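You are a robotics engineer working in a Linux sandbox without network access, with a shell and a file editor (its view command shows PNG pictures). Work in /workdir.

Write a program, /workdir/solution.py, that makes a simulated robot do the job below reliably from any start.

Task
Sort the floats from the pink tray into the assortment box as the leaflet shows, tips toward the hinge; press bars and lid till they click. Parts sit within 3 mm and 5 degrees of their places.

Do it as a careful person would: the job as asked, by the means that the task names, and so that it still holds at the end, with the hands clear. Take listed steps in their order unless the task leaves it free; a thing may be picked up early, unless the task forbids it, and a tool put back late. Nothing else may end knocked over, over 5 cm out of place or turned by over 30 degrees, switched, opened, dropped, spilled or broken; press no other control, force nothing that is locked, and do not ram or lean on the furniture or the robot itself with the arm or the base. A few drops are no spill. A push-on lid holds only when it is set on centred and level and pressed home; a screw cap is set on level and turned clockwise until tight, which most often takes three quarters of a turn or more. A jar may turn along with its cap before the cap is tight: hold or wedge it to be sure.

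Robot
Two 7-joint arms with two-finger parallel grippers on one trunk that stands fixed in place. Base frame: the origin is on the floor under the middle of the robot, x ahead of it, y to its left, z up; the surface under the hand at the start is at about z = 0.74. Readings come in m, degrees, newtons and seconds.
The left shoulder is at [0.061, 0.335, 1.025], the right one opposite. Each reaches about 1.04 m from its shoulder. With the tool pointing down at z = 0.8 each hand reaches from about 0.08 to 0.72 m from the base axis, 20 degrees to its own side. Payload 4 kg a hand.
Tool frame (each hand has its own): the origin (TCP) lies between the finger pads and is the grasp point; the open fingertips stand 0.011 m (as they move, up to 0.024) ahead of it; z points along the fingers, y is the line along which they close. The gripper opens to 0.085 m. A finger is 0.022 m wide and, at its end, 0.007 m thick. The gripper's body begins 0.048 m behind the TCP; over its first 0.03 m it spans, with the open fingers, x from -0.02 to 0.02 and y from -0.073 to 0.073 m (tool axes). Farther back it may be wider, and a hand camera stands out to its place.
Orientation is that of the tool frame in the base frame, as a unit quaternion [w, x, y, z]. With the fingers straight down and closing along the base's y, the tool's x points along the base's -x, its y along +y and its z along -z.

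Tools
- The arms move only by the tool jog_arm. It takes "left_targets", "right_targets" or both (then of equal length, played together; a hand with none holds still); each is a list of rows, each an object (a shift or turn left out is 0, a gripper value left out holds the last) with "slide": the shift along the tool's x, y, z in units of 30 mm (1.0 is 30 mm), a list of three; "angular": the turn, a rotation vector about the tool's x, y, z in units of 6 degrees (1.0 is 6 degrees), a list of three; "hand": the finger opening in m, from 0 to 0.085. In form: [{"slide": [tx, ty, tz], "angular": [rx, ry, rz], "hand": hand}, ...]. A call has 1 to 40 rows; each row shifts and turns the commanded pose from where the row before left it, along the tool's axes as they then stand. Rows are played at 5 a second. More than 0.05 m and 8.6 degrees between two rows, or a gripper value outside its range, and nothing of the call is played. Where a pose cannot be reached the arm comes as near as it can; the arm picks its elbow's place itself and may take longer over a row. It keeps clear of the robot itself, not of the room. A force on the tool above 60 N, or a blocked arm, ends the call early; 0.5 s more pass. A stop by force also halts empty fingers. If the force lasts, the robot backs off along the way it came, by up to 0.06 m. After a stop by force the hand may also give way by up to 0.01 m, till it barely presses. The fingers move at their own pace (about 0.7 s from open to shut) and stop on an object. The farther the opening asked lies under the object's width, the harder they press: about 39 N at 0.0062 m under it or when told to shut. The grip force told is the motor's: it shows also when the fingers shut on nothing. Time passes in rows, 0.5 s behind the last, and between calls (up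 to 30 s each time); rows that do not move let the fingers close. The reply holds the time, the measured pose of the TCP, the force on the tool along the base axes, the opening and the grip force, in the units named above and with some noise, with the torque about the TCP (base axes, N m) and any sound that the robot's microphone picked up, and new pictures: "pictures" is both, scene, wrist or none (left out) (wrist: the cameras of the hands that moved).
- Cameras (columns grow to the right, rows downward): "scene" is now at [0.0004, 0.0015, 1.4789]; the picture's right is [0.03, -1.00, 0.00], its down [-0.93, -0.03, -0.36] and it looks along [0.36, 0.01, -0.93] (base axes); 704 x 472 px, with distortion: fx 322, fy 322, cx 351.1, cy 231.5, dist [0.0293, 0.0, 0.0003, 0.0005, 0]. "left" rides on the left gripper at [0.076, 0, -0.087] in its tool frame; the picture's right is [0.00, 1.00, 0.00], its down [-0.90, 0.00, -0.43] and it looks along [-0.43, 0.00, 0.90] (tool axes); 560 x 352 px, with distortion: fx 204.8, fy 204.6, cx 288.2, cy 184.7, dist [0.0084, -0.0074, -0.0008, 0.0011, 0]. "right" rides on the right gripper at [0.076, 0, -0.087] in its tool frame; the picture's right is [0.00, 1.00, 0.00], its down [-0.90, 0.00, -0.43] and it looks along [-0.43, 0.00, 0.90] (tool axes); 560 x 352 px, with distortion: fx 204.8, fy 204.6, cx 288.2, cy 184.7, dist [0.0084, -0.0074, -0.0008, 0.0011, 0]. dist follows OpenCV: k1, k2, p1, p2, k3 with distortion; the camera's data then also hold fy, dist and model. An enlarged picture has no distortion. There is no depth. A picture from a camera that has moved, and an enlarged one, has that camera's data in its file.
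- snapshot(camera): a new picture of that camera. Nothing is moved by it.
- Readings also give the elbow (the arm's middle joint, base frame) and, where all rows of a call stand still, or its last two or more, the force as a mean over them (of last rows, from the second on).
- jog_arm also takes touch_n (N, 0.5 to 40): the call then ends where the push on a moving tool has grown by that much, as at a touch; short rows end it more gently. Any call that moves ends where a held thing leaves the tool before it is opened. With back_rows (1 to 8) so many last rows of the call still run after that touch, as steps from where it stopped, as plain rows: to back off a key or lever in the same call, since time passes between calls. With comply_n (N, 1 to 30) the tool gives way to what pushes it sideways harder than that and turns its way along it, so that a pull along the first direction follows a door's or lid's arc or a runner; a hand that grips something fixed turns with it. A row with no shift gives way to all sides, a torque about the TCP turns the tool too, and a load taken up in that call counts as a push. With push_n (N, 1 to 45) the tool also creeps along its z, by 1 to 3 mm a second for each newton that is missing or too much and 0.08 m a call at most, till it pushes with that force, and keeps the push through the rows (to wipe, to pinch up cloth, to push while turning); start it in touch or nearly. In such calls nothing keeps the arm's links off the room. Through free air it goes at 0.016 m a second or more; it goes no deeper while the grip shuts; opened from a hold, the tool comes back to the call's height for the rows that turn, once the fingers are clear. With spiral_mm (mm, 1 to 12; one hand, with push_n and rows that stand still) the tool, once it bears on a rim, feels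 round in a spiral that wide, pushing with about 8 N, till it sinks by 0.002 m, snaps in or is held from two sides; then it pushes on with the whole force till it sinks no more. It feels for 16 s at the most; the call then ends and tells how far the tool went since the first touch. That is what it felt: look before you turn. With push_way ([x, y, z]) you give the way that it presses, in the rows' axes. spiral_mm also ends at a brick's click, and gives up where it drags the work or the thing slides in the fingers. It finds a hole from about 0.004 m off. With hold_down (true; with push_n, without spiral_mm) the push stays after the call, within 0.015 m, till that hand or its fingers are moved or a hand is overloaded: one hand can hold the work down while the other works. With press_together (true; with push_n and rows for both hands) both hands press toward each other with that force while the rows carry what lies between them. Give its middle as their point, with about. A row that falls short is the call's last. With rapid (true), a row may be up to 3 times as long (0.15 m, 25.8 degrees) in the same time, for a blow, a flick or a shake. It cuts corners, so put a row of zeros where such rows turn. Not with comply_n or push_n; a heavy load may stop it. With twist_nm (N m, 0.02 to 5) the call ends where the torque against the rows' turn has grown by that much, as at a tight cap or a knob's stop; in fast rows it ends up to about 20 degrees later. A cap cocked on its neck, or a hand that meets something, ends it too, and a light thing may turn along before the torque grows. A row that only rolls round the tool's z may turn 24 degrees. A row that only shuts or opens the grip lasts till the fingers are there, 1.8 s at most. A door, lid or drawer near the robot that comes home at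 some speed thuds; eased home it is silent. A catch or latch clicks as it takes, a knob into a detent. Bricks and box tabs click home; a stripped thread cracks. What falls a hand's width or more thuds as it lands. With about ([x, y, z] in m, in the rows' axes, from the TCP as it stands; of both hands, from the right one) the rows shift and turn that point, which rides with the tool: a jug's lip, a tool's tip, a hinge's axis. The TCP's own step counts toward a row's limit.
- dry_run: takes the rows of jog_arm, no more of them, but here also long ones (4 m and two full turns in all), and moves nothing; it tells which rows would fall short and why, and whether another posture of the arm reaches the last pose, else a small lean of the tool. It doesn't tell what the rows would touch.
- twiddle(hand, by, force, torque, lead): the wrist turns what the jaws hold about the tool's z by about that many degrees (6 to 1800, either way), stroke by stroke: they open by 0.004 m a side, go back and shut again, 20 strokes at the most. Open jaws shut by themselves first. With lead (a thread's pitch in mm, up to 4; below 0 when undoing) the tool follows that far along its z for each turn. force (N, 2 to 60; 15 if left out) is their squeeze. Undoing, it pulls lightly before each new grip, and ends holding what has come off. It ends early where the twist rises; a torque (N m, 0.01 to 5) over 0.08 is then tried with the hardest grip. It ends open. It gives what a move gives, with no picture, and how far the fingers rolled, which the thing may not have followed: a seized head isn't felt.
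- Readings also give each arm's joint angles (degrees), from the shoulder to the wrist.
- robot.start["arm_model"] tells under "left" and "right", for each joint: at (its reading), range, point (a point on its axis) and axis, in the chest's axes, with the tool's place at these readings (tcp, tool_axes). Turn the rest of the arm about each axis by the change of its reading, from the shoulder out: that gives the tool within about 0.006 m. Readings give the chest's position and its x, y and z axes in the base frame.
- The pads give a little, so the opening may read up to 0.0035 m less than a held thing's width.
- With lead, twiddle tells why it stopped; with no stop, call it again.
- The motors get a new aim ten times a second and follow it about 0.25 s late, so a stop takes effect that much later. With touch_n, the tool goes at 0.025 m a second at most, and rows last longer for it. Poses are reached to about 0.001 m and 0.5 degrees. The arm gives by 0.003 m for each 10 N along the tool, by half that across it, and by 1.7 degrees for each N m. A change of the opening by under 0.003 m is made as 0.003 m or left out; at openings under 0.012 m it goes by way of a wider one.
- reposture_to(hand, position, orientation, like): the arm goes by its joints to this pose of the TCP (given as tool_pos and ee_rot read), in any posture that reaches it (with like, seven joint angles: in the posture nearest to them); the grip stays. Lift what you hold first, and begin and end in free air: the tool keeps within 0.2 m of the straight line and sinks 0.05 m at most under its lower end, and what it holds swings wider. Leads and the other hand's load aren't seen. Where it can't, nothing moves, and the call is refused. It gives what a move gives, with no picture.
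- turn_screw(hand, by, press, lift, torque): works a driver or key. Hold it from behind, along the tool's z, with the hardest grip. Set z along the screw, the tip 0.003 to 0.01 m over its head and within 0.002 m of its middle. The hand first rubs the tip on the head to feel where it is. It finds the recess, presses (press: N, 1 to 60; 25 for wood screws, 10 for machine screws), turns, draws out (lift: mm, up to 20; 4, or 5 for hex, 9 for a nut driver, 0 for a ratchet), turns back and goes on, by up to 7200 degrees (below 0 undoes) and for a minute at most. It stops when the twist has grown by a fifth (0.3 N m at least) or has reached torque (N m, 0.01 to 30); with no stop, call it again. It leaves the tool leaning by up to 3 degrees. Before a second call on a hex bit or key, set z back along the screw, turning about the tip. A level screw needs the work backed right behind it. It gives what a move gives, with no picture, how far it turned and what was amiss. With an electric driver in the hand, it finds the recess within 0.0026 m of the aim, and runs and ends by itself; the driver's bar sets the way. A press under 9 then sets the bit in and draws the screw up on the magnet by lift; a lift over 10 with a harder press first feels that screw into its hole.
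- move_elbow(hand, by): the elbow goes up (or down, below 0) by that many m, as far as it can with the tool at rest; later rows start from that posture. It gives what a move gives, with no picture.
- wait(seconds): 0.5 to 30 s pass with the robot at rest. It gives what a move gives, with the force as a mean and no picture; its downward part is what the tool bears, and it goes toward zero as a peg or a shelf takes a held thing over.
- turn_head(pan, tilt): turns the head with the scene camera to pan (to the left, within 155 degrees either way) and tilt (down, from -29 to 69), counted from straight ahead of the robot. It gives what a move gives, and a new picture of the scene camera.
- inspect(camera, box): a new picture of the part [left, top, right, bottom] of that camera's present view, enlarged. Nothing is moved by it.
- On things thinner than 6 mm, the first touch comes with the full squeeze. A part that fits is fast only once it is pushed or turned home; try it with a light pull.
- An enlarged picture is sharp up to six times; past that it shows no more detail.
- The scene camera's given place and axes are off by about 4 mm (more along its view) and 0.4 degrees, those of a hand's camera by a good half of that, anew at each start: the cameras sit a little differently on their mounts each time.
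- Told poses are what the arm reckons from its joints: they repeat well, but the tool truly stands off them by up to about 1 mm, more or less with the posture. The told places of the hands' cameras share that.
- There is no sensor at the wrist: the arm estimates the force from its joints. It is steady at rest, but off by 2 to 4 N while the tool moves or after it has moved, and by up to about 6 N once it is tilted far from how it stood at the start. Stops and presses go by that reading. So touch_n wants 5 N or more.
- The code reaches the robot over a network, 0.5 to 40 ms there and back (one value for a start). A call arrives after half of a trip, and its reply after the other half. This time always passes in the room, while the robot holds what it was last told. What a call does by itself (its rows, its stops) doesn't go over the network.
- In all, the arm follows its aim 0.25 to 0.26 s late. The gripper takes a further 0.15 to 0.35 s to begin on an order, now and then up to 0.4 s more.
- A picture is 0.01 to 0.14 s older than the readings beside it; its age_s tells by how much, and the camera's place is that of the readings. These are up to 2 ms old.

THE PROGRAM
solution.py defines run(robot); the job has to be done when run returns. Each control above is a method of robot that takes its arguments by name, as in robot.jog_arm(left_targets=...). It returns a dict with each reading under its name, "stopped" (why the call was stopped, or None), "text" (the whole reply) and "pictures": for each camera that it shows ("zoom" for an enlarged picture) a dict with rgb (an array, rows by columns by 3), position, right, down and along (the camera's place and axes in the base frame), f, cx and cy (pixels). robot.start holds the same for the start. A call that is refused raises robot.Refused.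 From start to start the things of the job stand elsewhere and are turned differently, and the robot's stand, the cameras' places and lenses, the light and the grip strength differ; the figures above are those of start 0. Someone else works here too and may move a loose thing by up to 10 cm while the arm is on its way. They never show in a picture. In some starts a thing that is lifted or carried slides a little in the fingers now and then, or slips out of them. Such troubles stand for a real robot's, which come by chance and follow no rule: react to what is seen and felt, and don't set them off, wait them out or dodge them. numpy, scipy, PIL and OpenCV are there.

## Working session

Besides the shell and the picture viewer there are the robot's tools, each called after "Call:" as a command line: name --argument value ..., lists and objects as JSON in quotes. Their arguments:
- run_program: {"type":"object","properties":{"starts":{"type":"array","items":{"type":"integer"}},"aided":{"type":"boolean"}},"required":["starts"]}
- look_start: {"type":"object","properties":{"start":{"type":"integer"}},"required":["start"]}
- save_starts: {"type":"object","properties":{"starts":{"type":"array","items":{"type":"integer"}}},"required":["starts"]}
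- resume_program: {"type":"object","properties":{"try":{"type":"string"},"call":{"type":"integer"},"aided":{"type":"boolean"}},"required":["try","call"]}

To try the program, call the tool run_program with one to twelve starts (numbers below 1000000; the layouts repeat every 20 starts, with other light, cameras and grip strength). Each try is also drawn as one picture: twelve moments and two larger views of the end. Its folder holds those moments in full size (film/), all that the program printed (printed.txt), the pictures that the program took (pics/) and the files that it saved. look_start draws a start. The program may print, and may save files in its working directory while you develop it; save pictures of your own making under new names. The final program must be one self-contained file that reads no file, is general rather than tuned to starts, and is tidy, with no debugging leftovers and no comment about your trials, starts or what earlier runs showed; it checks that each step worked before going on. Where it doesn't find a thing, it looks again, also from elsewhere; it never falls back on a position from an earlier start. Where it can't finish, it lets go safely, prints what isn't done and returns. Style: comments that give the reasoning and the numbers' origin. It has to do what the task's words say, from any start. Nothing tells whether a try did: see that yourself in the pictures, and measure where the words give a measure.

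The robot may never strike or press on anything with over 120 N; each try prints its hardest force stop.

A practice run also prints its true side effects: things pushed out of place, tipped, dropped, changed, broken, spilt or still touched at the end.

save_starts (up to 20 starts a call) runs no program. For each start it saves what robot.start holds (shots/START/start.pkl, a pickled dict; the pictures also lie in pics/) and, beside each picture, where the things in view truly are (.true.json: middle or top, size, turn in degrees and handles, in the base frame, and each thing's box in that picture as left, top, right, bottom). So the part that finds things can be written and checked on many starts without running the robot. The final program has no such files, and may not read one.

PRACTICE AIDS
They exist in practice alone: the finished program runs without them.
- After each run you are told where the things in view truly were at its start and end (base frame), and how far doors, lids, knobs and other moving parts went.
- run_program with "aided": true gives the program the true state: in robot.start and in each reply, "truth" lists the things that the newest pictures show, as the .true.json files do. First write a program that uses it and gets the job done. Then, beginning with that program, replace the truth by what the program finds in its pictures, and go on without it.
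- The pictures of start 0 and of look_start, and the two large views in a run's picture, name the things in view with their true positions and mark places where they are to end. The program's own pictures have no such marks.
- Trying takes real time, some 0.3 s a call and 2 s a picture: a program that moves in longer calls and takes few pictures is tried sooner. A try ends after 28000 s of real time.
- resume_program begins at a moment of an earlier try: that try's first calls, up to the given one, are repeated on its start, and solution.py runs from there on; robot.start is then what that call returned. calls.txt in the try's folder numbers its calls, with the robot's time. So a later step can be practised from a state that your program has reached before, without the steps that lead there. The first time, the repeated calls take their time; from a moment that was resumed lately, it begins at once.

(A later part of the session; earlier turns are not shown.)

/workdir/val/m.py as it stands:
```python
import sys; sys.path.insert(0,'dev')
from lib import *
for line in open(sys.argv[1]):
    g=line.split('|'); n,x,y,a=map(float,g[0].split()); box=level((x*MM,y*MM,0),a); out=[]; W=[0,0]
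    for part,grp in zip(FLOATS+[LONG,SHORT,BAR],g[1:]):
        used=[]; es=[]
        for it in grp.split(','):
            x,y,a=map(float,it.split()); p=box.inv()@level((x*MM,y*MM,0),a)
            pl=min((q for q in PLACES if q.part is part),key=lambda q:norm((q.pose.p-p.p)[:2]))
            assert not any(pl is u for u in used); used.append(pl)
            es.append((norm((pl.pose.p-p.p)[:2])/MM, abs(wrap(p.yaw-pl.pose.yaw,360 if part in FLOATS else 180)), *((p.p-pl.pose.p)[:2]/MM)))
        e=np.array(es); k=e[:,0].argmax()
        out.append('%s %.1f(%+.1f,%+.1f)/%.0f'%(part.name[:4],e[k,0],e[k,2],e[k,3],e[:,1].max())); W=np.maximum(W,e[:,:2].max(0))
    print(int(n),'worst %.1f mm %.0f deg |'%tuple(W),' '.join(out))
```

Call:
run_program --starts '[220,221,222,223,224,225,226,227,228,229]'

```text
start 220: the program ran to its end; ended at 969 s after 567 calls; force stops 0; side effects: none; picture: runs/044_start220/film.png
truly, at the start (base frame, m): assortment box middle [0.377, 0.094, 0.757], turned -88.0 degrees; big wooden float middle [0.523, 0.282, 0.751], turned -7.0 degrees; big wooden float middle [0.523, 0.393, 0.751], turned 13.0 degrees; big wooden float middle [0.351, 0.282, 0.751], turned -169.0 degrees; big pink float middle [0.523, 0.338, 0.75], turned 170.0 degrees; big pink float middle [0.523, 0.447, 0.75], turned -7.0 degrees; big pink float middle [0.351, 0.338, 0.75], turned 7.0 degrees; big lime float middle [0.438, 0.447, 0.751], turned 177.0 degrees; big lime float middle [0.352, 0.392, 0.751], turned 178.0 degrees; big lime float middle [0.35, 0.448, 0.751], turned -16.0 degrees; big orange float middle [0.435, 0.393, 0.753], turned -3.0 degrees; big orange float middle [0.435, 0.283, 0.753], turned -13.0 degrees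; big orange float middle [0.435, 0.337, 0.753], turned 14.0 degrees; long divider middle [0.422, -0.095, 0.761], turned 0.0 degrees; short divider middle [0.422, -0.135, 0.761], turned 0.0 degrees; keeper bar middle [0.4, -0.334, 0.746], turned -176.0 degrees
truly, at the end (base frame, m): assortment box middle [0.379, 0.097, 0.757], turned -88.0 degrees; big wooden float middle [0.416, 0.157, 0.75], turned 1.0 degrees; big wooden float middle [0.415, 0.188, 0.75], turned 2.0 degrees; big wooden float middle [0.418, 0.125, 0.75], turned 3.0 degrees; big pink float middle [0.419, 0.071, 0.749], turned 2.0 degrees; big pink float middle [0.421, 0.008, 0.749], turned 2.0 degrees; big pink float middle [0.42, 0.04, 0.749], turned 2.0 degrees; big lime float middle [0.335, 0.153, 0.75], turned 3.0 degrees; big lime float middle [0.333, 0.121, 0.75], turned 0.0 degrees; big lime float middle [0.332, 0.185, 0.75], turned 4.0 degrees; big orange float middle [0.338, 0.069, 0.752], turned 2.0 degrees; big orange float middle [0.34, 0.007, 0.752], turned 4.0 degrees; big orange float middle [0.34, 0.037, 0.752], turned 2.0 degrees; long divider middle [0.38, 0.097, 0.756], turned 92.0 degrees; short divider middle [0.38, 0.097, 0.756], turned 2.0 degrees; keeper bar middle [0.439, 0.158, 0.763], turned 92.0 degrees
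The box is filled and shut.

start 221: the program ran to its end; ended at 1099 s after 631 calls; force stops 0; side effects: none; picture: runs/044_start221/film.png
truly, at the start (base frame, m): assortment box middle [0.488, 0.04, 0.757], turned -82.0 degrees; big wooden float middle [0.623, 0.232, 0.751], turned -7.0 degrees; big wooden float middle [0.623, 0.343, 0.751], turned 13.0 degrees; big wooden float middle [0.451, 0.232, 0.751], turned -169.0 degrees; big pink float middle [0.623, 0.288, 0.75], turned 170.0 degrees; big pink float middle [0.623, 0.397, 0.75], turned -7.0 degrees; big pink float middle [0.451, 0.288, 0.75], turned 7.0 degrees; big lime float middle [0.538, 0.397, 0.751], turned 177.0 degrees; big lime float middle [0.452, 0.342, 0.751], turned 178.0 degrees; big lime float middle [0.45, 0.398, 0.751], turned -16.0 degrees; big orange float middle [0.535, 0.343, 0.753], turned -3.0 degrees; big orange float middle [0.535, 0.233, 0.753], turned -13.0 degrees; big orange float middle [0.535, 0.287, 0.753], turned 14.0 degrees; long divider middle [0.518, -0.147, 0.761], turned 1.0 degrees; short divider middle [0.519, -0.187, 0.761], turned 1.0 degrees; keeper bar middle [0.454, -0.248, 0.754], turned 1.0 degrees
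truly, at the end (base frame, m): assortment box middle [0.491, 0.043, 0.757], turned -83.0 degrees; big wooden float middle [0.527, 0.074, 0.75], turned 7.0 degrees; big wooden float middle [0.518, 0.137, 0.75], turned 9.0 degrees; big wooden float middle [0.523, 0.105, 0.75], turned 7.0 degrees; big pink float middle [0.532, 0.02, 0.749], turned 8.0 degrees; big pink float middle [0.537, -0.011, 0.749], turned 7.0 degrees; big pink float middle [0.54, -0.042, 0.749], turned 8.0 degrees; big lime float middle [0.44, 0.094, 0.75], turned 7.0 degrees; big lime float middle [0.443, 0.065, 0.75], turned 8.0 degrees; big lime float middle [0.437, 0.126, 0.75], turned 7.0 degrees; big orange float middle [0.452, 0.011, 0.752], turned 9.0 degrees; big orange float middle [0.456, -0.02, 0.752], turned 9.0 degrees; big orange float middle [0.46, -0.051, 0.752], turned 8.0 degrees; long divider middle [0.492, 0.044, 0.756], turned 97.0 degrees; short divider middle [0.492, 0.043, 0.756], turned 7.0 degrees; keeper bar middle [0.56, -0.007, 0.763], turned 97.0 degrees
The box is filled and shut.

start 222: the program ran to its end; ended at 1148 s after 654 calls; force stops 0; side effects: none; picture: runs/044_start222/film.png
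truly, at the start (base frame, m): assortment box middle [0.472, 0.11, 0.757], turned 9.0 degrees; big wooden float middle [0.573, 0.283, 0.751], turned -7.0 degrees; big wooden float middle [0.573, 0.393, 0.751], turned 13.0 degrees; big wooden float middle [0.4, 0.283, 0.751], turned -169.0 degrees; big pink float middle [0.573, 0.338, 0.75], turned 170.0 degrees; big pink float middle [0.573, 0.448, 0.75], turned -7.0 degrees; big pink float middle [0.401, 0.338, 0.75], turned 7.0 degrees; big lime float middle [0.487, 0.448, 0.751], turned 177.0 degrees; big lime float middle [0.402, 0.393, 0.751], turned 178.0 degrees; big lime float middle [0.4, 0.448, 0.751], turned -16.0 degrees; big orange float middle [0.485, 0.393, 0.753], turned -3.0 degrees; big orange float middle [0.485, 0.283, 0.753], turned -13.0 degrees; big orange float middle [0.485, 0.337, 0.753], turned 14.0 degrees; long divider middle [0.472, -0.095, 0.761], turned 0.0 degrees; short divider middle [0.472, -0.135, 0.761], turned 0.0 degrees; keeper bar middle [0.418, -0.394, 0.746], turned 83.0 degrees
truly, at the end (base frame, m): assortment box middle [0.476, 0.114, 0.757], turned 9.0 degrees; big wooden float middle [0.413, 0.143, 0.75], turned 99.0 degrees; big wooden float middle [0.382, 0.138, 0.75], turned 99.0 degrees; big wooden float middle [0.444, 0.148, 0.75], turned 100.0 degrees; big pink float middle [0.497, 0.155, 0.749], turned 100.0 degrees; big pink float middle [0.527, 0.16, 0.749], turned 99.0 degrees; big pink float middle [0.559, 0.166, 0.749], turned 99.0 degrees; big lime float middle [0.456, 0.067, 0.75], turned 99.0 degrees; big lime float middle [0.424, 0.063, 0.75], turned 97.0 degrees; big lime float middle [0.394, 0.056, 0.75], turned 100.0 degrees; big orange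 float middle [0.509, 0.076, 0.752], turned 100.0 degrees; big orange float middle [0.54, 0.081, 0.752], turned 100.0 degrees; big orange float middle [0.571, 0.087, 0.752], turned 100.0 degrees; long divider middle [0.477, 0.115, 0.756], turned 9.0 degrees; short divider middle [0.476, 0.114, 0.756], turned 99.0 degrees; keeper bar middle [0.524, 0.184, 0.763], turned -171.0 degrees
The box is filled and shut.

start 223: the program ran to its end; ended at 1005 s after 579 calls; force stops 0; side effects: none; picture: runs/044_start223/film.png
truly, at the start (base frame, m): assortment box middle [0.392, 0.093, 0.757], turned -86.0 degrees; big wooden float middle [0.523, 0.283, 0.751], turned -7.0 degrees; big wooden float middle [0.523, 0.393, 0.751], turned 13.0 degrees; big wooden float middle [0.35, 0.283, 0.751], turned -169.0 degrees; big pink float middle [0.523, 0.338, 0.75], turned 170.0 degrees; big pink float middle [0.523, 0.448, 0.75], turned -7.0 degrees; big pink float middle [0.351, 0.338, 0.75], turned 7.0 degrees; big lime float middle [0.437, 0.448, 0.751], turned 177.0 degrees; big lime float middle [0.352, 0.393, 0.751], turned 178.0 degrees; big lime float middle [0.35, 0.448, 0.751], turned -16.0 degrees; big orange float middle [0.435, 0.393, 0.753], turned -3.0 degrees; big orange float middle [0.435, 0.283, 0.753], turned -13.0 degrees; big orange float middle [0.435, 0.337, 0.753], turned 14.0 degrees; long divider middle [0.422, -0.095, 0.761], turned 0.0 degrees; short divider middle [0.422, -0.135, 0.761], turned 0.0 degrees; keeper bar middle [0.357, -0.195, 0.754], turned 0.0 degrees
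truly, at the end (base frame, m): assortment box middle [0.395, 0.092, 0.757], turned -85.0 degrees; big wooden float middle [0.428, 0.154, 0.75], turned 6.0 degrees; big wooden float middle [0.426, 0.185, 0.75], turned 5.0 degrees; big wooden float middle [0.431, 0.122, 0.75], turned 5.0 degrees; big pink float middle [0.435, 0.068, 0.749], turned 5.0 degrees; big pink float middle [0.436, 0.037, 0.749], turned 5.0 degrees; big pink float middle [0.439, 0.006, 0.749], turned 5.0 degrees; big lime float middle [0.346, 0.147, 0.75], turned 4.0 degrees; big lime float middle [0.349, 0.115, 0.75], turned 4.0 degrees; big lime float middle [0.343, 0.178, 0.75], turned 5.0 degrees; big orange float middle [0.355, 0.062, 0.752], turned 7.0 degrees; big orange float middle [0.356, 0.031, 0.752], turned 4.0 degrees; big orange float middle [0.36, -0.001, 0.752], turned 7.0 degrees; long divider middle [0.395, 0.092, 0.756], turned 95.0 degrees; short divider middle [0.396, 0.092, 0.756], turned 5.0 degrees; keeper bar middle [0.365, 0.148, 0.763], turned -85.0 degrees
The box is filled and shut.

start 224: the program ran to its end; ended at 952 s after 570 calls; force stops 0; side effects: none; picture: runs/044_start224/film.png
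truly, at the start (base frame, m): assortment box middle [0.483, 0.02, 0.757], turned -94.0 degrees; big wooden float middle [0.623, 0.232, 0.751], turned -7.0 degrees; big wooden float middle [0.623, 0.343, 0.751], turned 13.0 degrees; big wooden float middle [0.451, 0.232, 0.751], turned -169.0 degrees; big pink float middle [0.623, 0.288, 0.75], turned 170.0 degrees; big pink float middle [0.623, 0.397, 0.75], turned -7.0 degrees; big pink float middle [0.451, 0.288, 0.75], turned 7.0 degrees; big lime float middle [0.538, 0.397, 0.751], turned 177.0 degrees; big lime float middle [0.452, 0.342, 0.751], turned 178.0 degrees; big lime float middle [0.45, 0.398, 0.751], turned -16.0 degrees; big orange float middle [0.546, 0.341, 0.753], turned -26.0 degrees; big orange float middle [0.535, 0.233, 0.753], turned -13.0 degrees; big orange float middle [0.535, 0.287, 0.753], turned 14.0 degrees; long divider middle [0.522, -0.145, 0.761], turned 0.0 degrees; short divider middle [0.522, -0.185, 0.761], turned 0.0 degrees; keeper bar middle [0.424, -0.3, 0.754], turned -94.0 degrees
truly, at the end (base frame, m): assortment box middle [0.488, 0.024, 0.757], turned -94.0 degrees; big wooden float middle [0.533, 0.08, 0.75], turned -4.0 degrees; big wooden float middle [0.534, 0.111, 0.75], turned -3.0 degrees; big wooden float middle [0.529, 0.048, 0.75], turned -4.0 degrees; big pink float middle [0.524, -0.005, 0.749], turned -5.0 degrees; big pink float middle [0.522, -0.037, 0.749], turned -6.0 degrees; big pink float middle [0.519, -0.068, 0.749], turned -5.0 degrees; big lime float middle [0.449, 0.086, 0.75], turned -4.0 degrees; big lime float middle [0.446, 0.054, 0.75], turned -4.0 degrees; big lime float middle [0.452, 0.118, 0.75], turned -5.0 degrees; big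 orange float middle [0.44, -0.061, 0.752], turned -4.0 degrees; big orange float middle [0.443, 0.002, 0.752], turned -7.0 degrees; big orange float middle [0.441, -0.03, 0.752], turned -4.0 degrees; long divider middle [0.489, 0.024, 0.756], turned 86.0 degrees; short divider middle [0.489, 0.024, 0.756], turned -4.0 degrees; keeper bar middle [0.554, 0.078, 0.763], turned 86.0 degrees
The box is filled and shut.

start 225: the program ran to its end; ended at 933 s after 565 calls; force stops 0; side effects: none; picture: runs/044_start225/film.png
truly, at the start (base frame, m): assortment box middle [0.433, 0.043, 0.757], turned -91.0 degrees; big wooden float middle [0.572, 0.233, 0.751], turned -5.0 degrees; big wooden float middle [0.569, 0.343, 0.751], turned 14.0 degrees; big wooden float middle [0.399, 0.228, 0.751], turned -168.0 degrees; big pink float middle [0.57, 0.288, 0.75], turned 172.0 degrees; big pink float middle [0.568, 0.398, 0.75], turned -5.0 degrees; big pink float middle [0.399, 0.284, 0.75], turned 8.0 degrees; big lime float middle [0.482, 0.396, 0.751], turned 179.0 degrees; big lime float middle [0.398, 0.339, 0.751], turned 179.0 degrees; big lime float middle [0.395, 0.394, 0.751], turned -14.0 degrees; big orange float middle [0.481, 0.341, 0.753], turned -2.0 degrees; big orange float middle [0.484, 0.231, 0.753], turned -11.0 degrees; big orange float middle [0.483, 0.285, 0.753], turned 16.0 degrees; long divider middle [0.472, -0.145, 0.761], turned 0.0 degrees; short divider middle [0.472, -0.185, 0.761], turned 0.0 degrees; keeper bar middle [0.528, -0.423, 0.746], turned -1.0 degrees
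truly, at the end (base frame, m): assortment box middle [0.437, 0.044, 0.757], turned -90.0 degrees; big wooden float middle [0.476, 0.071, 0.75], turned 0.0 degrees; big wooden float middle [0.477, 0.134, 0.75], turned 0.0 degrees; big wooden float middle [0.477, 0.102, 0.75], turned -1.0 degrees; big pink float middle [0.476, 0.017, 0.749], turned 0.0 degrees; big pink float middle [0.475, -0.014, 0.749], turned 0.0 degrees; big pink float middle [0.474, -0.046, 0.749], turned -1.0 degrees; big lime float middle [0.392, 0.102, 0.75], turned 0.0 degrees; big lime float middle [0.393, 0.07, 0.75], turned 1.0 degrees; big lime float middle [0.393, 0.134, 0.75], turned 0.0 degrees; big orange float middle [0.395, 0.017, 0.752], turned -2.0 degrees; big orange float middle [0.395, -0.013, 0.752], turned 0.0 degrees; big orange float middle [0.394, -0.044, 0.752], turned 1.0 degrees; long divider middle [0.438, 0.044, 0.756], turned 90.0 degrees; short divider middle [0.438, 0.043, 0.756], turned 0.0 degrees; keeper bar middle [0.412, 0.102, 0.763], turned -90.0 degrees
The box is filled and shut.

start 226: the program ran to its end; ended at 1052 s after 600 calls; force stops 0; side effects: none; picture: runs/044_start226/film.png
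truly, at the start (base frame, m): assortment box middle [0.439, 0.011, 0.757], turned -7.0 degrees; big wooden float middle [0.517, 0.226, 0.751], turned -12.0 degrees; big wooden float middle [0.527, 0.335, 0.751], turned 7.0 degrees; big wooden float middle [0.344, 0.243, 0.751], turned -175.0 degrees; big pink float middle [0.521, 0.281, 0.75], turned 165.0 degrees; big pink float middle [0.533, 0.39, 0.75], turned -12.0 degrees; big pink float middle [0.351, 0.297, 0.75], turned 1.0 degrees; big lime float middle [0.447, 0.398, 0.751], turned 172.0 degrees; big lime float middle [0.356, 0.352, 0.751], turned 172.0 degrees; big lime float middle [0.36, 0.407, 0.751], turned -21.0 degrees; big orange float middle [0.439, 0.344, 0.753], turned -9.0 degrees; big orange float middle [0.429, 0.235, 0.753], turned -19.0 degrees; big orange float middle [0.452, 0.282, 0.753], turned -48.0 degrees; long divider middle [0.422, -0.145, 0.761], turned 0.0 degrees; short divider middle [0.422, -0.185, 0.761], turned 0.0 degrees; keeper bar middle [0.519, -0.433, 0.746], turned -32.0 degrees
truly, at the end (base frame, m): assortment box middle [0.447, 0.016, 0.757], turned -7.0 degrees; big wooden float middle [0.393, 0.063, 0.75], turned 82.0 degrees; big wooden float middle [0.364, 0.067, 0.75], turned 83.0 degrees; big wooden float middle [0.425, 0.058, 0.75], turned 84.0 degrees; big pink float middle [0.478, 0.049, 0.749], turned 83.0 degrees; big pink float middle [0.51, 0.045, 0.749], turned 83.0 degrees; big pink float middle [0.541, 0.041, 0.749], turned 82.0 degrees; big lime float middle [0.414, -0.024, 0.75], turned 83.0 degrees; big lime float middle [0.382, -0.02, 0.75], turned 85.0 degrees; big lime float middle [0.352, -0.016, 0.75], turned 83.0 degrees; big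 orange float middle [0.468, -0.03, 0.752], turned 81.0 degrees; big orange float middle [0.498, -0.034, 0.752], turned 81.0 degrees; big orange float middle [0.53, -0.038, 0.752], turned 84.0 degrees; long divider middle [0.446, 0.016, 0.756], turned 173.0 degrees; short divider middle [0.446, 0.016, 0.756], turned 83.0 degrees; keeper bar middle [0.502, -0.017, 0.763], turned -7.0 degrees
The box is filled and shut.

start 227: the program ran to its end; ended at 1118 s after 651 calls; force stops 0; side effects: none; picture: runs/044_start227/film.png
truly, at the start (base frame, m): assortment box middle [0.502, 0.029, 0.757], turned -84.0 degrees; big wooden float middle [0.623, 0.233, 0.751], turned -7.0 degrees; big wooden float middle [0.623, 0.343, 0.751], turned 13.0 degrees; big wooden float middle [0.45, 0.233, 0.751], turned -169.0 degrees; big pink float middle [0.623, 0.288, 0.75], turned 170.0 degrees; big pink float middle [0.623, 0.398, 0.75], turned -7.0 degrees; big pink float middle [0.451, 0.288, 0.75], turned 7.0 degrees; big lime float middle [0.538, 0.398, 0.751], turned 177.0 degrees; big lime float middle [0.452, 0.343, 0.751], turned 178.0 degrees; big lime float middle [0.45, 0.398, 0.751], turned -16.0 degrees; big orange float middle [0.535, 0.343, 0.753], turned -3.0 degrees; big orange float middle [0.535, 0.233, 0.753], turned -13.0 degrees; big orange float middle [0.535, 0.287, 0.753], turned 14.0 degrees; long divider middle [0.522, -0.145, 0.761], turned 0.0 degrees; short divider middle [0.522, -0.185, 0.761], turned 0.0 degrees; keeper bar middle [0.671, -0.33, 0.746], turned 94.0 degrees
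truly, at the end (base frame, m): assortment box middle [0.506, 0.033, 0.757], turned -85.0 degrees; big wooden float middle [0.542, 0.064, 0.75], turned 6.0 degrees; big wooden float middle [0.536, 0.126, 0.75], turned 7.0 degrees; big wooden float middle [0.539, 0.095, 0.75], turned 5.0 degrees; big pink float middle [0.547, 0.009, 0.749], turned 4.0 degrees; big pink float middle [0.548, -0.022, 0.749], turned 6.0 degrees; big pink float middle [0.551, -0.054, 0.749], turned 5.0 degrees; big lime float middle [0.457, 0.086, 0.75], turned 6.0 degrees; big lime float middle [0.461, 0.056, 0.75], turned 4.0 degrees; big lime float middle [0.454, 0.119, 0.75], turned 7.0 degrees; big orange float middle [0.47, -0.029, 0.752], turned 6.0 degrees; big orange float middle [0.467, 0.002, 0.752], turned 5.0 degrees; big orange float middle [0.471, -0.06, 0.752], turned 6.0 degrees; long divider middle [0.507, 0.033, 0.756], turned -85.0 degrees; short divider middle [0.507, 0.033, 0.756], turned 5.0 degrees; keeper bar middle [0.486, -0.028, 0.763], turned 95.0 degrees
Trying again: the keeper bar has slipped from the fingers.
The box is filled and shut.

start 228: the program ran to its end; ended at 941 s after 560 calls; force stops 0; side effects: none; picture: runs/044_start228/film.png
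truly, at the start (base frame, m): assortment box middle [0.419, -0.03, 0.757], turned -91.0 degrees; big wooden float middle [0.563, 0.177, 0.751], turned -10.0 degrees; big wooden float middle [0.569, 0.287, 0.751], turned 9.0 degrees; big wooden float middle [0.39, 0.187, 0.751], turned -173.0 degrees; big pink float middle [0.565, 0.232, 0.75], turned 167.0 degrees; big pink float middle [0.572, 0.342, 0.75], turned -10.0 degrees; big pink float middle [0.394, 0.242, 0.75], turned 4.0 degrees; big lime float middle [0.487, 0.347, 0.751], turned 174.0 degrees; big lime float middle [0.398, 0.297, 0.751], turned 174.0 degrees; big lime float middle [0.4, 0.352, 0.751], turned -19.0 degrees; big orange float middle [0.481, 0.292, 0.753], turned -6.0 degrees; big orange float middle [0.475, 0.182, 0.753], turned -16.0 degrees; big orange float middle [0.481, 0.246, 0.753], turned -136.0 degrees; long divider middle [0.472, -0.195, 0.761], turned 0.0 degrees; short divider middle [0.472, -0.235, 0.761], turned 0.0 degrees; keeper bar middle [0.348, -0.262, 0.754], turned -84.0 degrees
truly, at the end (base frame, m): assortment box middle [0.425, -0.031, 0.757], turned -91.0 degrees; big wooden float middle [0.466, -0.004, 0.75], turned -1.0 degrees; big wooden float middle [0.466, 0.059, 0.75], turned -1.0 degrees; big wooden float middle [0.466, 0.027, 0.75], turned -1.0 degrees; big pink float middle [0.463, -0.058, 0.749], turned 0.0 degrees; big pink float middle [0.463, -0.089, 0.749], turned 0.0 degrees; big pink float middle [0.461, -0.121, 0.749], turned -1.0 degrees; big lime float middle [0.383, 0.029, 0.75], turned -1.0 degrees; big lime float middle [0.381, -0.003, 0.75], turned 0.0 degrees; big lime float middle [0.383, 0.06, 0.75], turned 0.0 degrees; big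 orange float middle [0.384, -0.057, 0.752], turned 0.0 degrees; big orange float middle [0.382, -0.089, 0.752], turned 0.0 degrees; big orange float middle [0.382, -0.12, 0.752], turned -2.0 degrees; long divider middle [0.426, -0.03, 0.756], turned 89.0 degrees; short divider middle [0.426, -0.03, 0.756], turned -1.0 degrees; keeper bar middle [0.399, -0.089, 0.763], turned -91.0 degrees
The box is filled and shut.

start 229: the program ran to its end; ended at 1039 s after 632 calls; force stops 0; side effects: none; picture: runs/044_start229/film.png
truly, at the start (base frame, m): assortment box middle [0.477, 0.037, 0.757], turned -87.0 degrees; big wooden float middle [0.614, 0.231, 0.751], turned -8.0 degrees; big wooden float middle [0.616, 0.341, 0.751], turned 12.0 degrees; big wooden float middle [0.441, 0.234, 0.751], turned -170.0 degrees; big pink float middle [0.614, 0.286, 0.75], turned 169.0 degrees; big pink float middle [0.617, 0.396, 0.75], turned -8.0 degrees; big pink float middle [0.443, 0.289, 0.75], turned 6.0 degrees; big lime float middle [0.531, 0.398, 0.751], turned 176.0 degrees; big lime float middle [0.444, 0.344, 0.751], turned 177.0 degrees; big lime float middle [0.444, 0.399, 0.751], turned -17.0 degrees; big orange float middle [0.528, 0.343, 0.753], turned -4.0 degrees; big orange float middle [0.526, 0.233, 0.753], turned -14.0 degrees; big orange float middle [0.527, 0.287, 0.753], turned 13.0 degrees; long divider middle [0.521, -0.14, 0.761], turned 0.0 degrees; short divider middle [0.521, -0.18, 0.761], turned 0.0 degrees; keeper bar middle [0.493, -0.371, 0.746], turned 108.0 degrees
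truly, at the end (base frame, m): assortment box middle [0.482, 0.041, 0.757], turned -87.0 degrees; big wooden float middle [0.52, 0.07, 0.75], turned 4.0 degrees; big wooden float middle [0.516, 0.133, 0.75], turned 3.0 degrees; big wooden float middle [0.517, 0.101, 0.75], turned 5.0 degrees; big pink float middle [0.522, 0.016, 0.749], turned 5.0 degrees; big pink float middle [0.524, -0.016, 0.749], turned 3.0 degrees; big pink float middle [0.524, -0.046, 0.749], turned 3.0 degrees; big lime float middle [0.435, 0.096, 0.75], turned 5.0 degrees; big lime float middle [0.438, 0.066, 0.75], turned 4.0 degrees; big lime float middle [0.433, 0.128, 0.75], turned 3.0 degrees; big orange float middle [0.441, 0.012, 0.752], turned 3.0 degrees; big orange float middle [0.443, -0.019, 0.752], turned 4.0 degrees; big orange float middle [0.444, -0.051, 0.752], turned 2.0 degrees; long divider middle [0.483, 0.041, 0.756], turned 93.0 degrees; short divider middle [0.483, 0.041, 0.756], turned 3.0 degrees; keeper bar middle [0.547, -0.014, 0.763], turned 93.0 degrees
The box is filled and shut.
```

```bash
cd /workdir && md5sum solution.py && cat > val/044.txt <<'E'
220 379 97 -88 | 416 157 1, 415 188 2, 418 125 3 | 419 71 2, 421 8 2, 420 40 2 | 335 153 3, 333 121 0, 332 185 4 | 338 69 2, 340 7 4, 340 37 2 | 380 97 92 | 380 97 2 | 439 158 92
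221 491 43 -83 | 527 74 7, 518 137 9, 523 105 7 | 532 20 8, 537 -11 7, 540 -42 8 | 440 94 7, 443 65 8, 437 126 7 | 452 11 9, 456 -20 9, 460 -51 8 | 492 44 97 | 492 43 7 | 560 -7 97
222 476 114 9 | 413 143 99, 382 138 99, 444 148 100 | 497 155 100, 527 160 99, 559 166 99 | 456 67 99, 424 63 97, 394 56 100 | 509 76 100, 540 81 100, 571 87 100 | 477 115 9 | 476 114 99 | 524 184 -171
223 395 92 -85 | 428 154 6, 426 185 5, 431 122 5 | 435 68 5, 436 37 5, 439 6 5 | 346 147 4, 349 115 4, 343 178 5 | 355 62 7, 356 31 4, 360 -1 7 | 395 92 95 | 396 92 5 | 365 148 -85
224 488 24 -94 | 533 80 -4, 534 111 -3, 529 48 -4 | 524 -5 -5, 522 -37 -6, 519 -68 -5 | 449 86 -4, 446 54 -4, 452 118 -5 | 440 -61 -4, 443 2 -7, 441 -30 -4 | 489 24 86 | 489 24 -4 | 554 78 86
225 437 44 -90 | 476 71 0, 477 134 0, 477 102 -1 | 476 17 0, 475 -14 0, 474 -46 -1 | 392 102 0, 393 70 1, 393 134 0 | 395 17 -2, 395 -13 0, 394 -44 1 | 438 44 90 | 438 43 0 | 412 102 -90
226 447 16 -7 | 393 63 82, 364 67 83, 425 58 84 | 478 49 83, 510 45 83, 541 41 82 | 414 -24 83, 382 -20 85, 352 -16 83 | 468 -30 81, 498 -34 81, 530 -38 84 | 446 16 173 | 446 16 83 | 502 -17 -7
227 506 33 -85 | 542 64 6, 536 126 7, 539 95 5 | 547 9 4, 548 -22 6, 551 -54 5 | 457 86 6, 461 56 4, 454 119 7 | 470 -29 6, 467 2 5, 471 -60 6 | 507 33 -85 | 507 33 5 | 486 -28 95
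228 425 -31 -91 | 466 -4 -1, 466 59 -1, 466 27 -1 | 463 -58 0, 463 -89 0, 461 -121 -1 | 383 29 -1, 381 -3 0, 383 60 0 | 384 -57 0, 382 -89 0, 382 -120 -2 | 426 -30 89 | 426 -30 -1 | 399 -89 -91
229 482 41 -87 | 520 70 4, 516 133 3, 517 101 5 | 522 16 5, 524 -16 3, 524 -46 3 | 435 96 5, 438 66 4, 433 128 3 | 441 12 3, 443 -19 4, 444 -51 2 | 483 41 93 | 483 41 3 | 547 -14 93
E
python3 val/m.py val/044.txt; ls runs/044_start220 runs/044_start220/film; cat mont.py; cat val/b.py; head -c 600 runs/044_start220/calls.txt
```

```text
7ac90e3a32a41b41dfcbbb5e0dcdf5f9  solution.py
220 worst 2.0 mm 2 deg | wood 1.8(+0.1,+1.7)/1 pink 1.4(+0.6,+1.3)/0 lime 1.9(+0.7,+1.8)/2 oran 2.0(+0.4,+1.9)/2 long 1.0(+0.0,+1.0)/0 shor 1.0(+0.0,+1.0)/0 keep 1.2(-0.6,+1.0)/0
221 worst 1.6 mm 2 deg | wood 1.4(+0.4,+1.3)/2 pink 1.6(+1.0,+1.3)/1 lime 1.5(+1.4,-0.6)/1 oran 0.8(-0.2,+0.8)/2 long 1.4(-0.9,+1.1)/0 shor 1.0(+0.1,+1.0)/0 keep 1.4(-0.2,+1.3)/0
222 worst 1.9 mm 2 deg | wood 0.7(+0.7,+0.2)/1 pink 0.8(-0.7,-0.3)/1 lime 1.9(-1.1,+1.6)/2 oran 1.5(-0.1,+1.5)/1 long 1.4(+1.1,+0.8)/0 shor 0.0(+0.0,+0.0)/0 keep 0.6(+0.1,+0.6)/0
223 worst 1.8 mm 2 deg | wood 0.8(-0.2,+0.8)/1 pink 1.8(+0.1,-1.7)/0 lime 0.8(-0.8,-0.2)/1 oran 1.4(-0.9,-1.1)/2 long 0.0(+0.0,+0.0)/0 shor 1.0(+0.1,+1.0)/0 keep 0.5(-0.2,+0.4)/0
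224 worst 2.9 mm 3 deg | wood 2.9(-0.8,+2.8)/1 pink 0.5(-0.1,-0.5)/2 lime 2.0(-1.5,+1.3)/1 oran 1.9(-1.6,+1.1)/3 long 1.0(-0.1,+1.0)/0 shor 1.0(-0.1,+1.0)/0 keep 1.0(-0.2,+1.0)/0
225 worst 1.8 mm 2 deg | wood 1.8(-0.3,+1.8)/1 pink 1.2(+0.2,+1.2)/1 lime 1.2(+0.2,-1.2)/1 oran 1.8(-1.8,+0.0)/2 long 1.0(+0.0,+1.0)/0 shor 1.4(+1.0,+1.0)/0 keep 0.5(+0.2,+0.5)/0
226 worst 2.6 mm 2 deg | wood 2.6(+1.2,+2.3)/1 pink 1.6(+0.5,-1.5)/1 lime 1.9(-1.9,+0.2)/2 oran 1.6(-1.5,-0.4)/2 long 1.0(-1.0,-0.1)/0 shor 1.0(-1.0,-0.1)/0 keep 0.7(+0.4,-0.6)/0
227 worst 1.8 mm 2 deg | wood 1.1(-1.0,+0.4)/2 pink 1.2(+0.7,+1.0)/1 lime 1.2(+1.2,-0.4)/2 oran 1.8(+0.4,+1.8)/1 long 1.0(+0.1,+1.0)/0 shor 1.0(+0.1,+1.0)/0 keep 0.8(+0.8,+0.2)/0
228 worst 2.5 mm 1 deg | wood 2.5(-1.0,+2.3)/0 pink 1.5(-0.9,+1.2)/1 lime 1.3(-1.0,+0.8)/1 oran 2.5(-0.0,+2.5)/1 long 1.4(-1.0,+1.0)/0 shor 1.4(-1.0,+1.0)/0 keep 0.5(+0.2,+0.5)/0
229 worst 1.4 mm 2 deg | wood 1.3(-0.2,+1.3)/2 pink 1.4(+0.9,+1.2)/2 lime 1.3(-0.5,+1.2)/2 oran 1.0(-0.4,+0.9)/1 long 1.0(+0.1,+1.0)/0 shor 1.0(+0.1,+1.0)/0 keep 1.0(+0.1,+1.0)/0
runs/044_start220:
calls.txt
film
film.png
pics
printed.txt
solution.py

runs/044_start220/film:
00_0s.png
01_36s.png
02_66s.png
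03_110s.png
04_169s.png
05_215s.png
06_304s.png
07_390s.png
08_556s.png
09_761s.png
10_844s.png
11_969s.png
import cv2,numpy as np,json,pickle
for g in range(2):
    ims=[]
    for i in range(g*10,g*10+10):
        s=pickle.load(open(f'shots/{i}/start.pkl','rb'))
        im=s['pictures']['scene']['rgb'][40:340,100:620,::-1].copy()
        cv2.putText(im,str(i),(5,25),0,1,(0,0,255),2)
        ims.append(im)
    ims+= [ims[0]*0]*2
    cv2.imwrite(f'pics/m{g}.png',np.vstack([np.hstack(ims[r*3:r*3+3]) for r in range(4)]))
for i in range(20):
    print('---',i)
    T={}
    for c in ['scene','left','right']:
        for t in json.load(open(f'shots/{i}/pics/000_{c}.true.json'))['things']:
            T[(t['name'],tuple(t['centre']))]=t
    for t in T.values():
        if 'float' not in t['name']: print(t['name'],t['centre'],t['size'],t['yaw'],t['tilt'],t['foot_top_z'], {k:v for k,v in t.items() if k not in ('name','centre','size','yaw','tilt','foot_top_z','box')})
    from collections import Counter
    print(Counter((t['name'],tuple(t['size'])) for t in T.values() if 'float' in t['name']))
import sys; sys.path.insert(0,'dev')
from lib import *
np.set_printoptions(precision=2,suppress=True)
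E={p.name:[] for p in FLOATS+[LONG,SHORT,BAR]}
for f in sys.argv[1:]:
  for line in open(f):
    g=line.split('|'); n,x,y,a=map(float,g[0].split()); box=level((x*MM,y*MM,0),a)
    for part,grp in zip(FLOATS+[LONG,SHORT,BAR],g[1:]):
        for it in grp.split(','):
            x,y,a=map(float,it.split()); p=box.inv()@level((x*MM,y*MM,0),a)
            pl=min((q for q in PLACES if q.part is part),key=lambda q:norm((q.pose.p-p.p)[:2]))
            E[part.name].append((*((p.p-pl.pose.p)[:2]/MM),wrap(p.yaw-pl.pose.yaw,180)))
for k,v in E.items(): v=np.array(v); print(k.ljust(14),'mean',v.mean(0),'sd',v.std(0),'min',v.min(0),'max',v.max(0))
1 1.2 s move_elbow
2 9.7 s jog_arm
3 10.8 s jog_arm
4 11.7 s jog_arm
5 12.6 s jog_arm
6 12.6 s inspect
7 16.6 s jog_arm
8 16.6 s inspect
9 17.7 s turn_head
10 17.7 s inspect
11 17.7 s inspect
12 17.7 s inspect
13 19.1 s move_elbow
14 23.4 s jog_arm
15 23.4 s inspect
16 31.1 s jog_arm
17 34.6 s jog_arm
18 35.5 s jog_arm
19 36.4 s jog_arm
20 36.4 s inspect
21 37.5 s move_elbow
22 41.0 s jog_arm
23 42.0 s jog_arm
24 42.9 s jog_arm
25 43.6 s move_elbow
26 47.2 s jog_arm
27 47.2 s inspect
28 51.1 s jog_arm
29 51.1 s inspect
30 54.1 s jog_arm
31 55.4 s jog_arm
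32 56.1 s jog_arm
33 57.6 s jog_arm
34 
```

View /workdir/runs/044_start227/film.png

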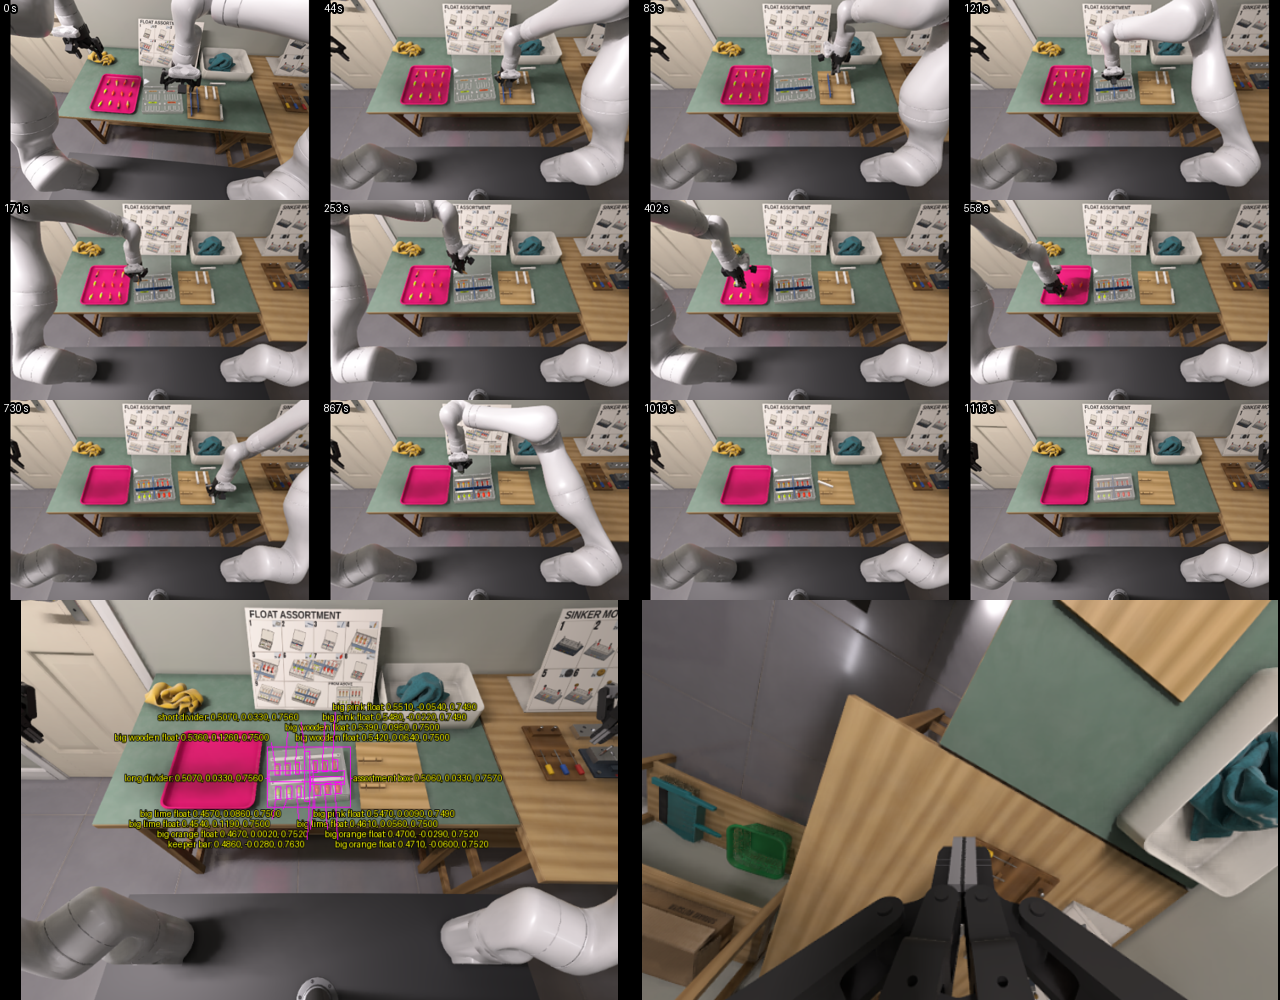

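```bash
cd /workdir && python3 val/b.py val/044.txt; echo; python3 val/b.py val/035.txt val/036.txt; python3 - <<'E'
import cv2,glob,numpy as np
ims=[]
for n in range(220,230):
    f=sorted(glob.glob(f'runs/044_start{n}/film/*.png'))[-1]
    im=cv2.imread(f); h,w=im.shape[:2]
    im=cv2.resize(im[int(.27*h):int(.68*h),int(.15*w):int(.8*w)],(640,270),interpolation=cv2.INTER_CUBIC)
    cv2.putText(im,str(n),(5,25),0,.8,(0,0,255),2); ims.append(im)
cv2.imwrite('pics/end044.png',np.vstack([np.hstack(ims[r*2:r*2+2]) for r in range(5)]))
E
```

```text
wooden float   mean [-0.16  1.    0.33] sd [0.53 0.79 0.79] min [-1.08 -0.21 -1.  ] max [1.15 2.78 2.  ]
pink float     mean [0.22 0.04 0.03] sd [0.52 0.93 0.8 ] min [-0.92 -1.75 -2.  ] max [1.08 1.28 2.  ]
lime float     mean [-0.2   0.05  0.27] sd [0.81 0.78 1.06] min [-1.88 -1.32 -2.  ] max [1.41 1.8  2.  ]
orange float   mean [-0.38  0.64  0.3 ] sd [0.68 0.79 1.32] min [-1.75 -1.15 -3.  ] max [0.73 2.48 2.  ]
long divider   mean [-0.16  0.78  0.  ] sd [0.62 0.43 0.  ] min [-1.02 -0.12  0.  ] max [1.14 1.11 0.  ]
short divider  mean [-0.07  0.78  0.  ] sd [0.55 0.42 0.  ] min [-1.02 -0.12  0.  ] max [1. 1. 0.]
keeper bar     mean [0.06 0.59 0.  ] sd [0.36 0.52 0.  ] min [-0.62 -0.6   0.  ] max [0.77 1.34 0.  ]

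wooden float   mean [-0.26  1.03  0.2 ] sd [0.75 0.76 0.87] min [-2.07 -0.45 -1.  ] max [1.71 2.75 3.  ]
pink float     mean [ 0.34 -0.2  -0.05] sd [0.59 0.7  0.64] min [-1.33 -1.84 -1.  ] max [1.42 1.68 1.  ]
lime float     mean [-0.28 -0.14  0.32] sd [0.63 0.83 0.87] min [-2.03 -1.56 -2.  ] max [1.01 2.34 2.  ]
orange float   mean [-0.45  0.69 -0.03] sd [0.75 0.86 1.49] min [-2.23 -1.07 -3.  ] max [1.57 2.79 3.  ]
long divider   mean [-0.39  0.45  0.  ] sd [0.6 0.5 0. ] min [-1.11 -0.28  0.  ] max [1.   1.07 0.  ]
short divider  mean [-0.24  0.6   0.  ] sd [0.63 0.48 0.  ] min [-1.11 -0.05  0.  ] max [1.05 1.14 0.  ]
keeper bar     mean [-0.1   0.62 -0.1 ] sd [0.45 0.57 0.3 ] min [-0.91 -0.58 -1.  ] max [0.64 2.04 0.  ]
```

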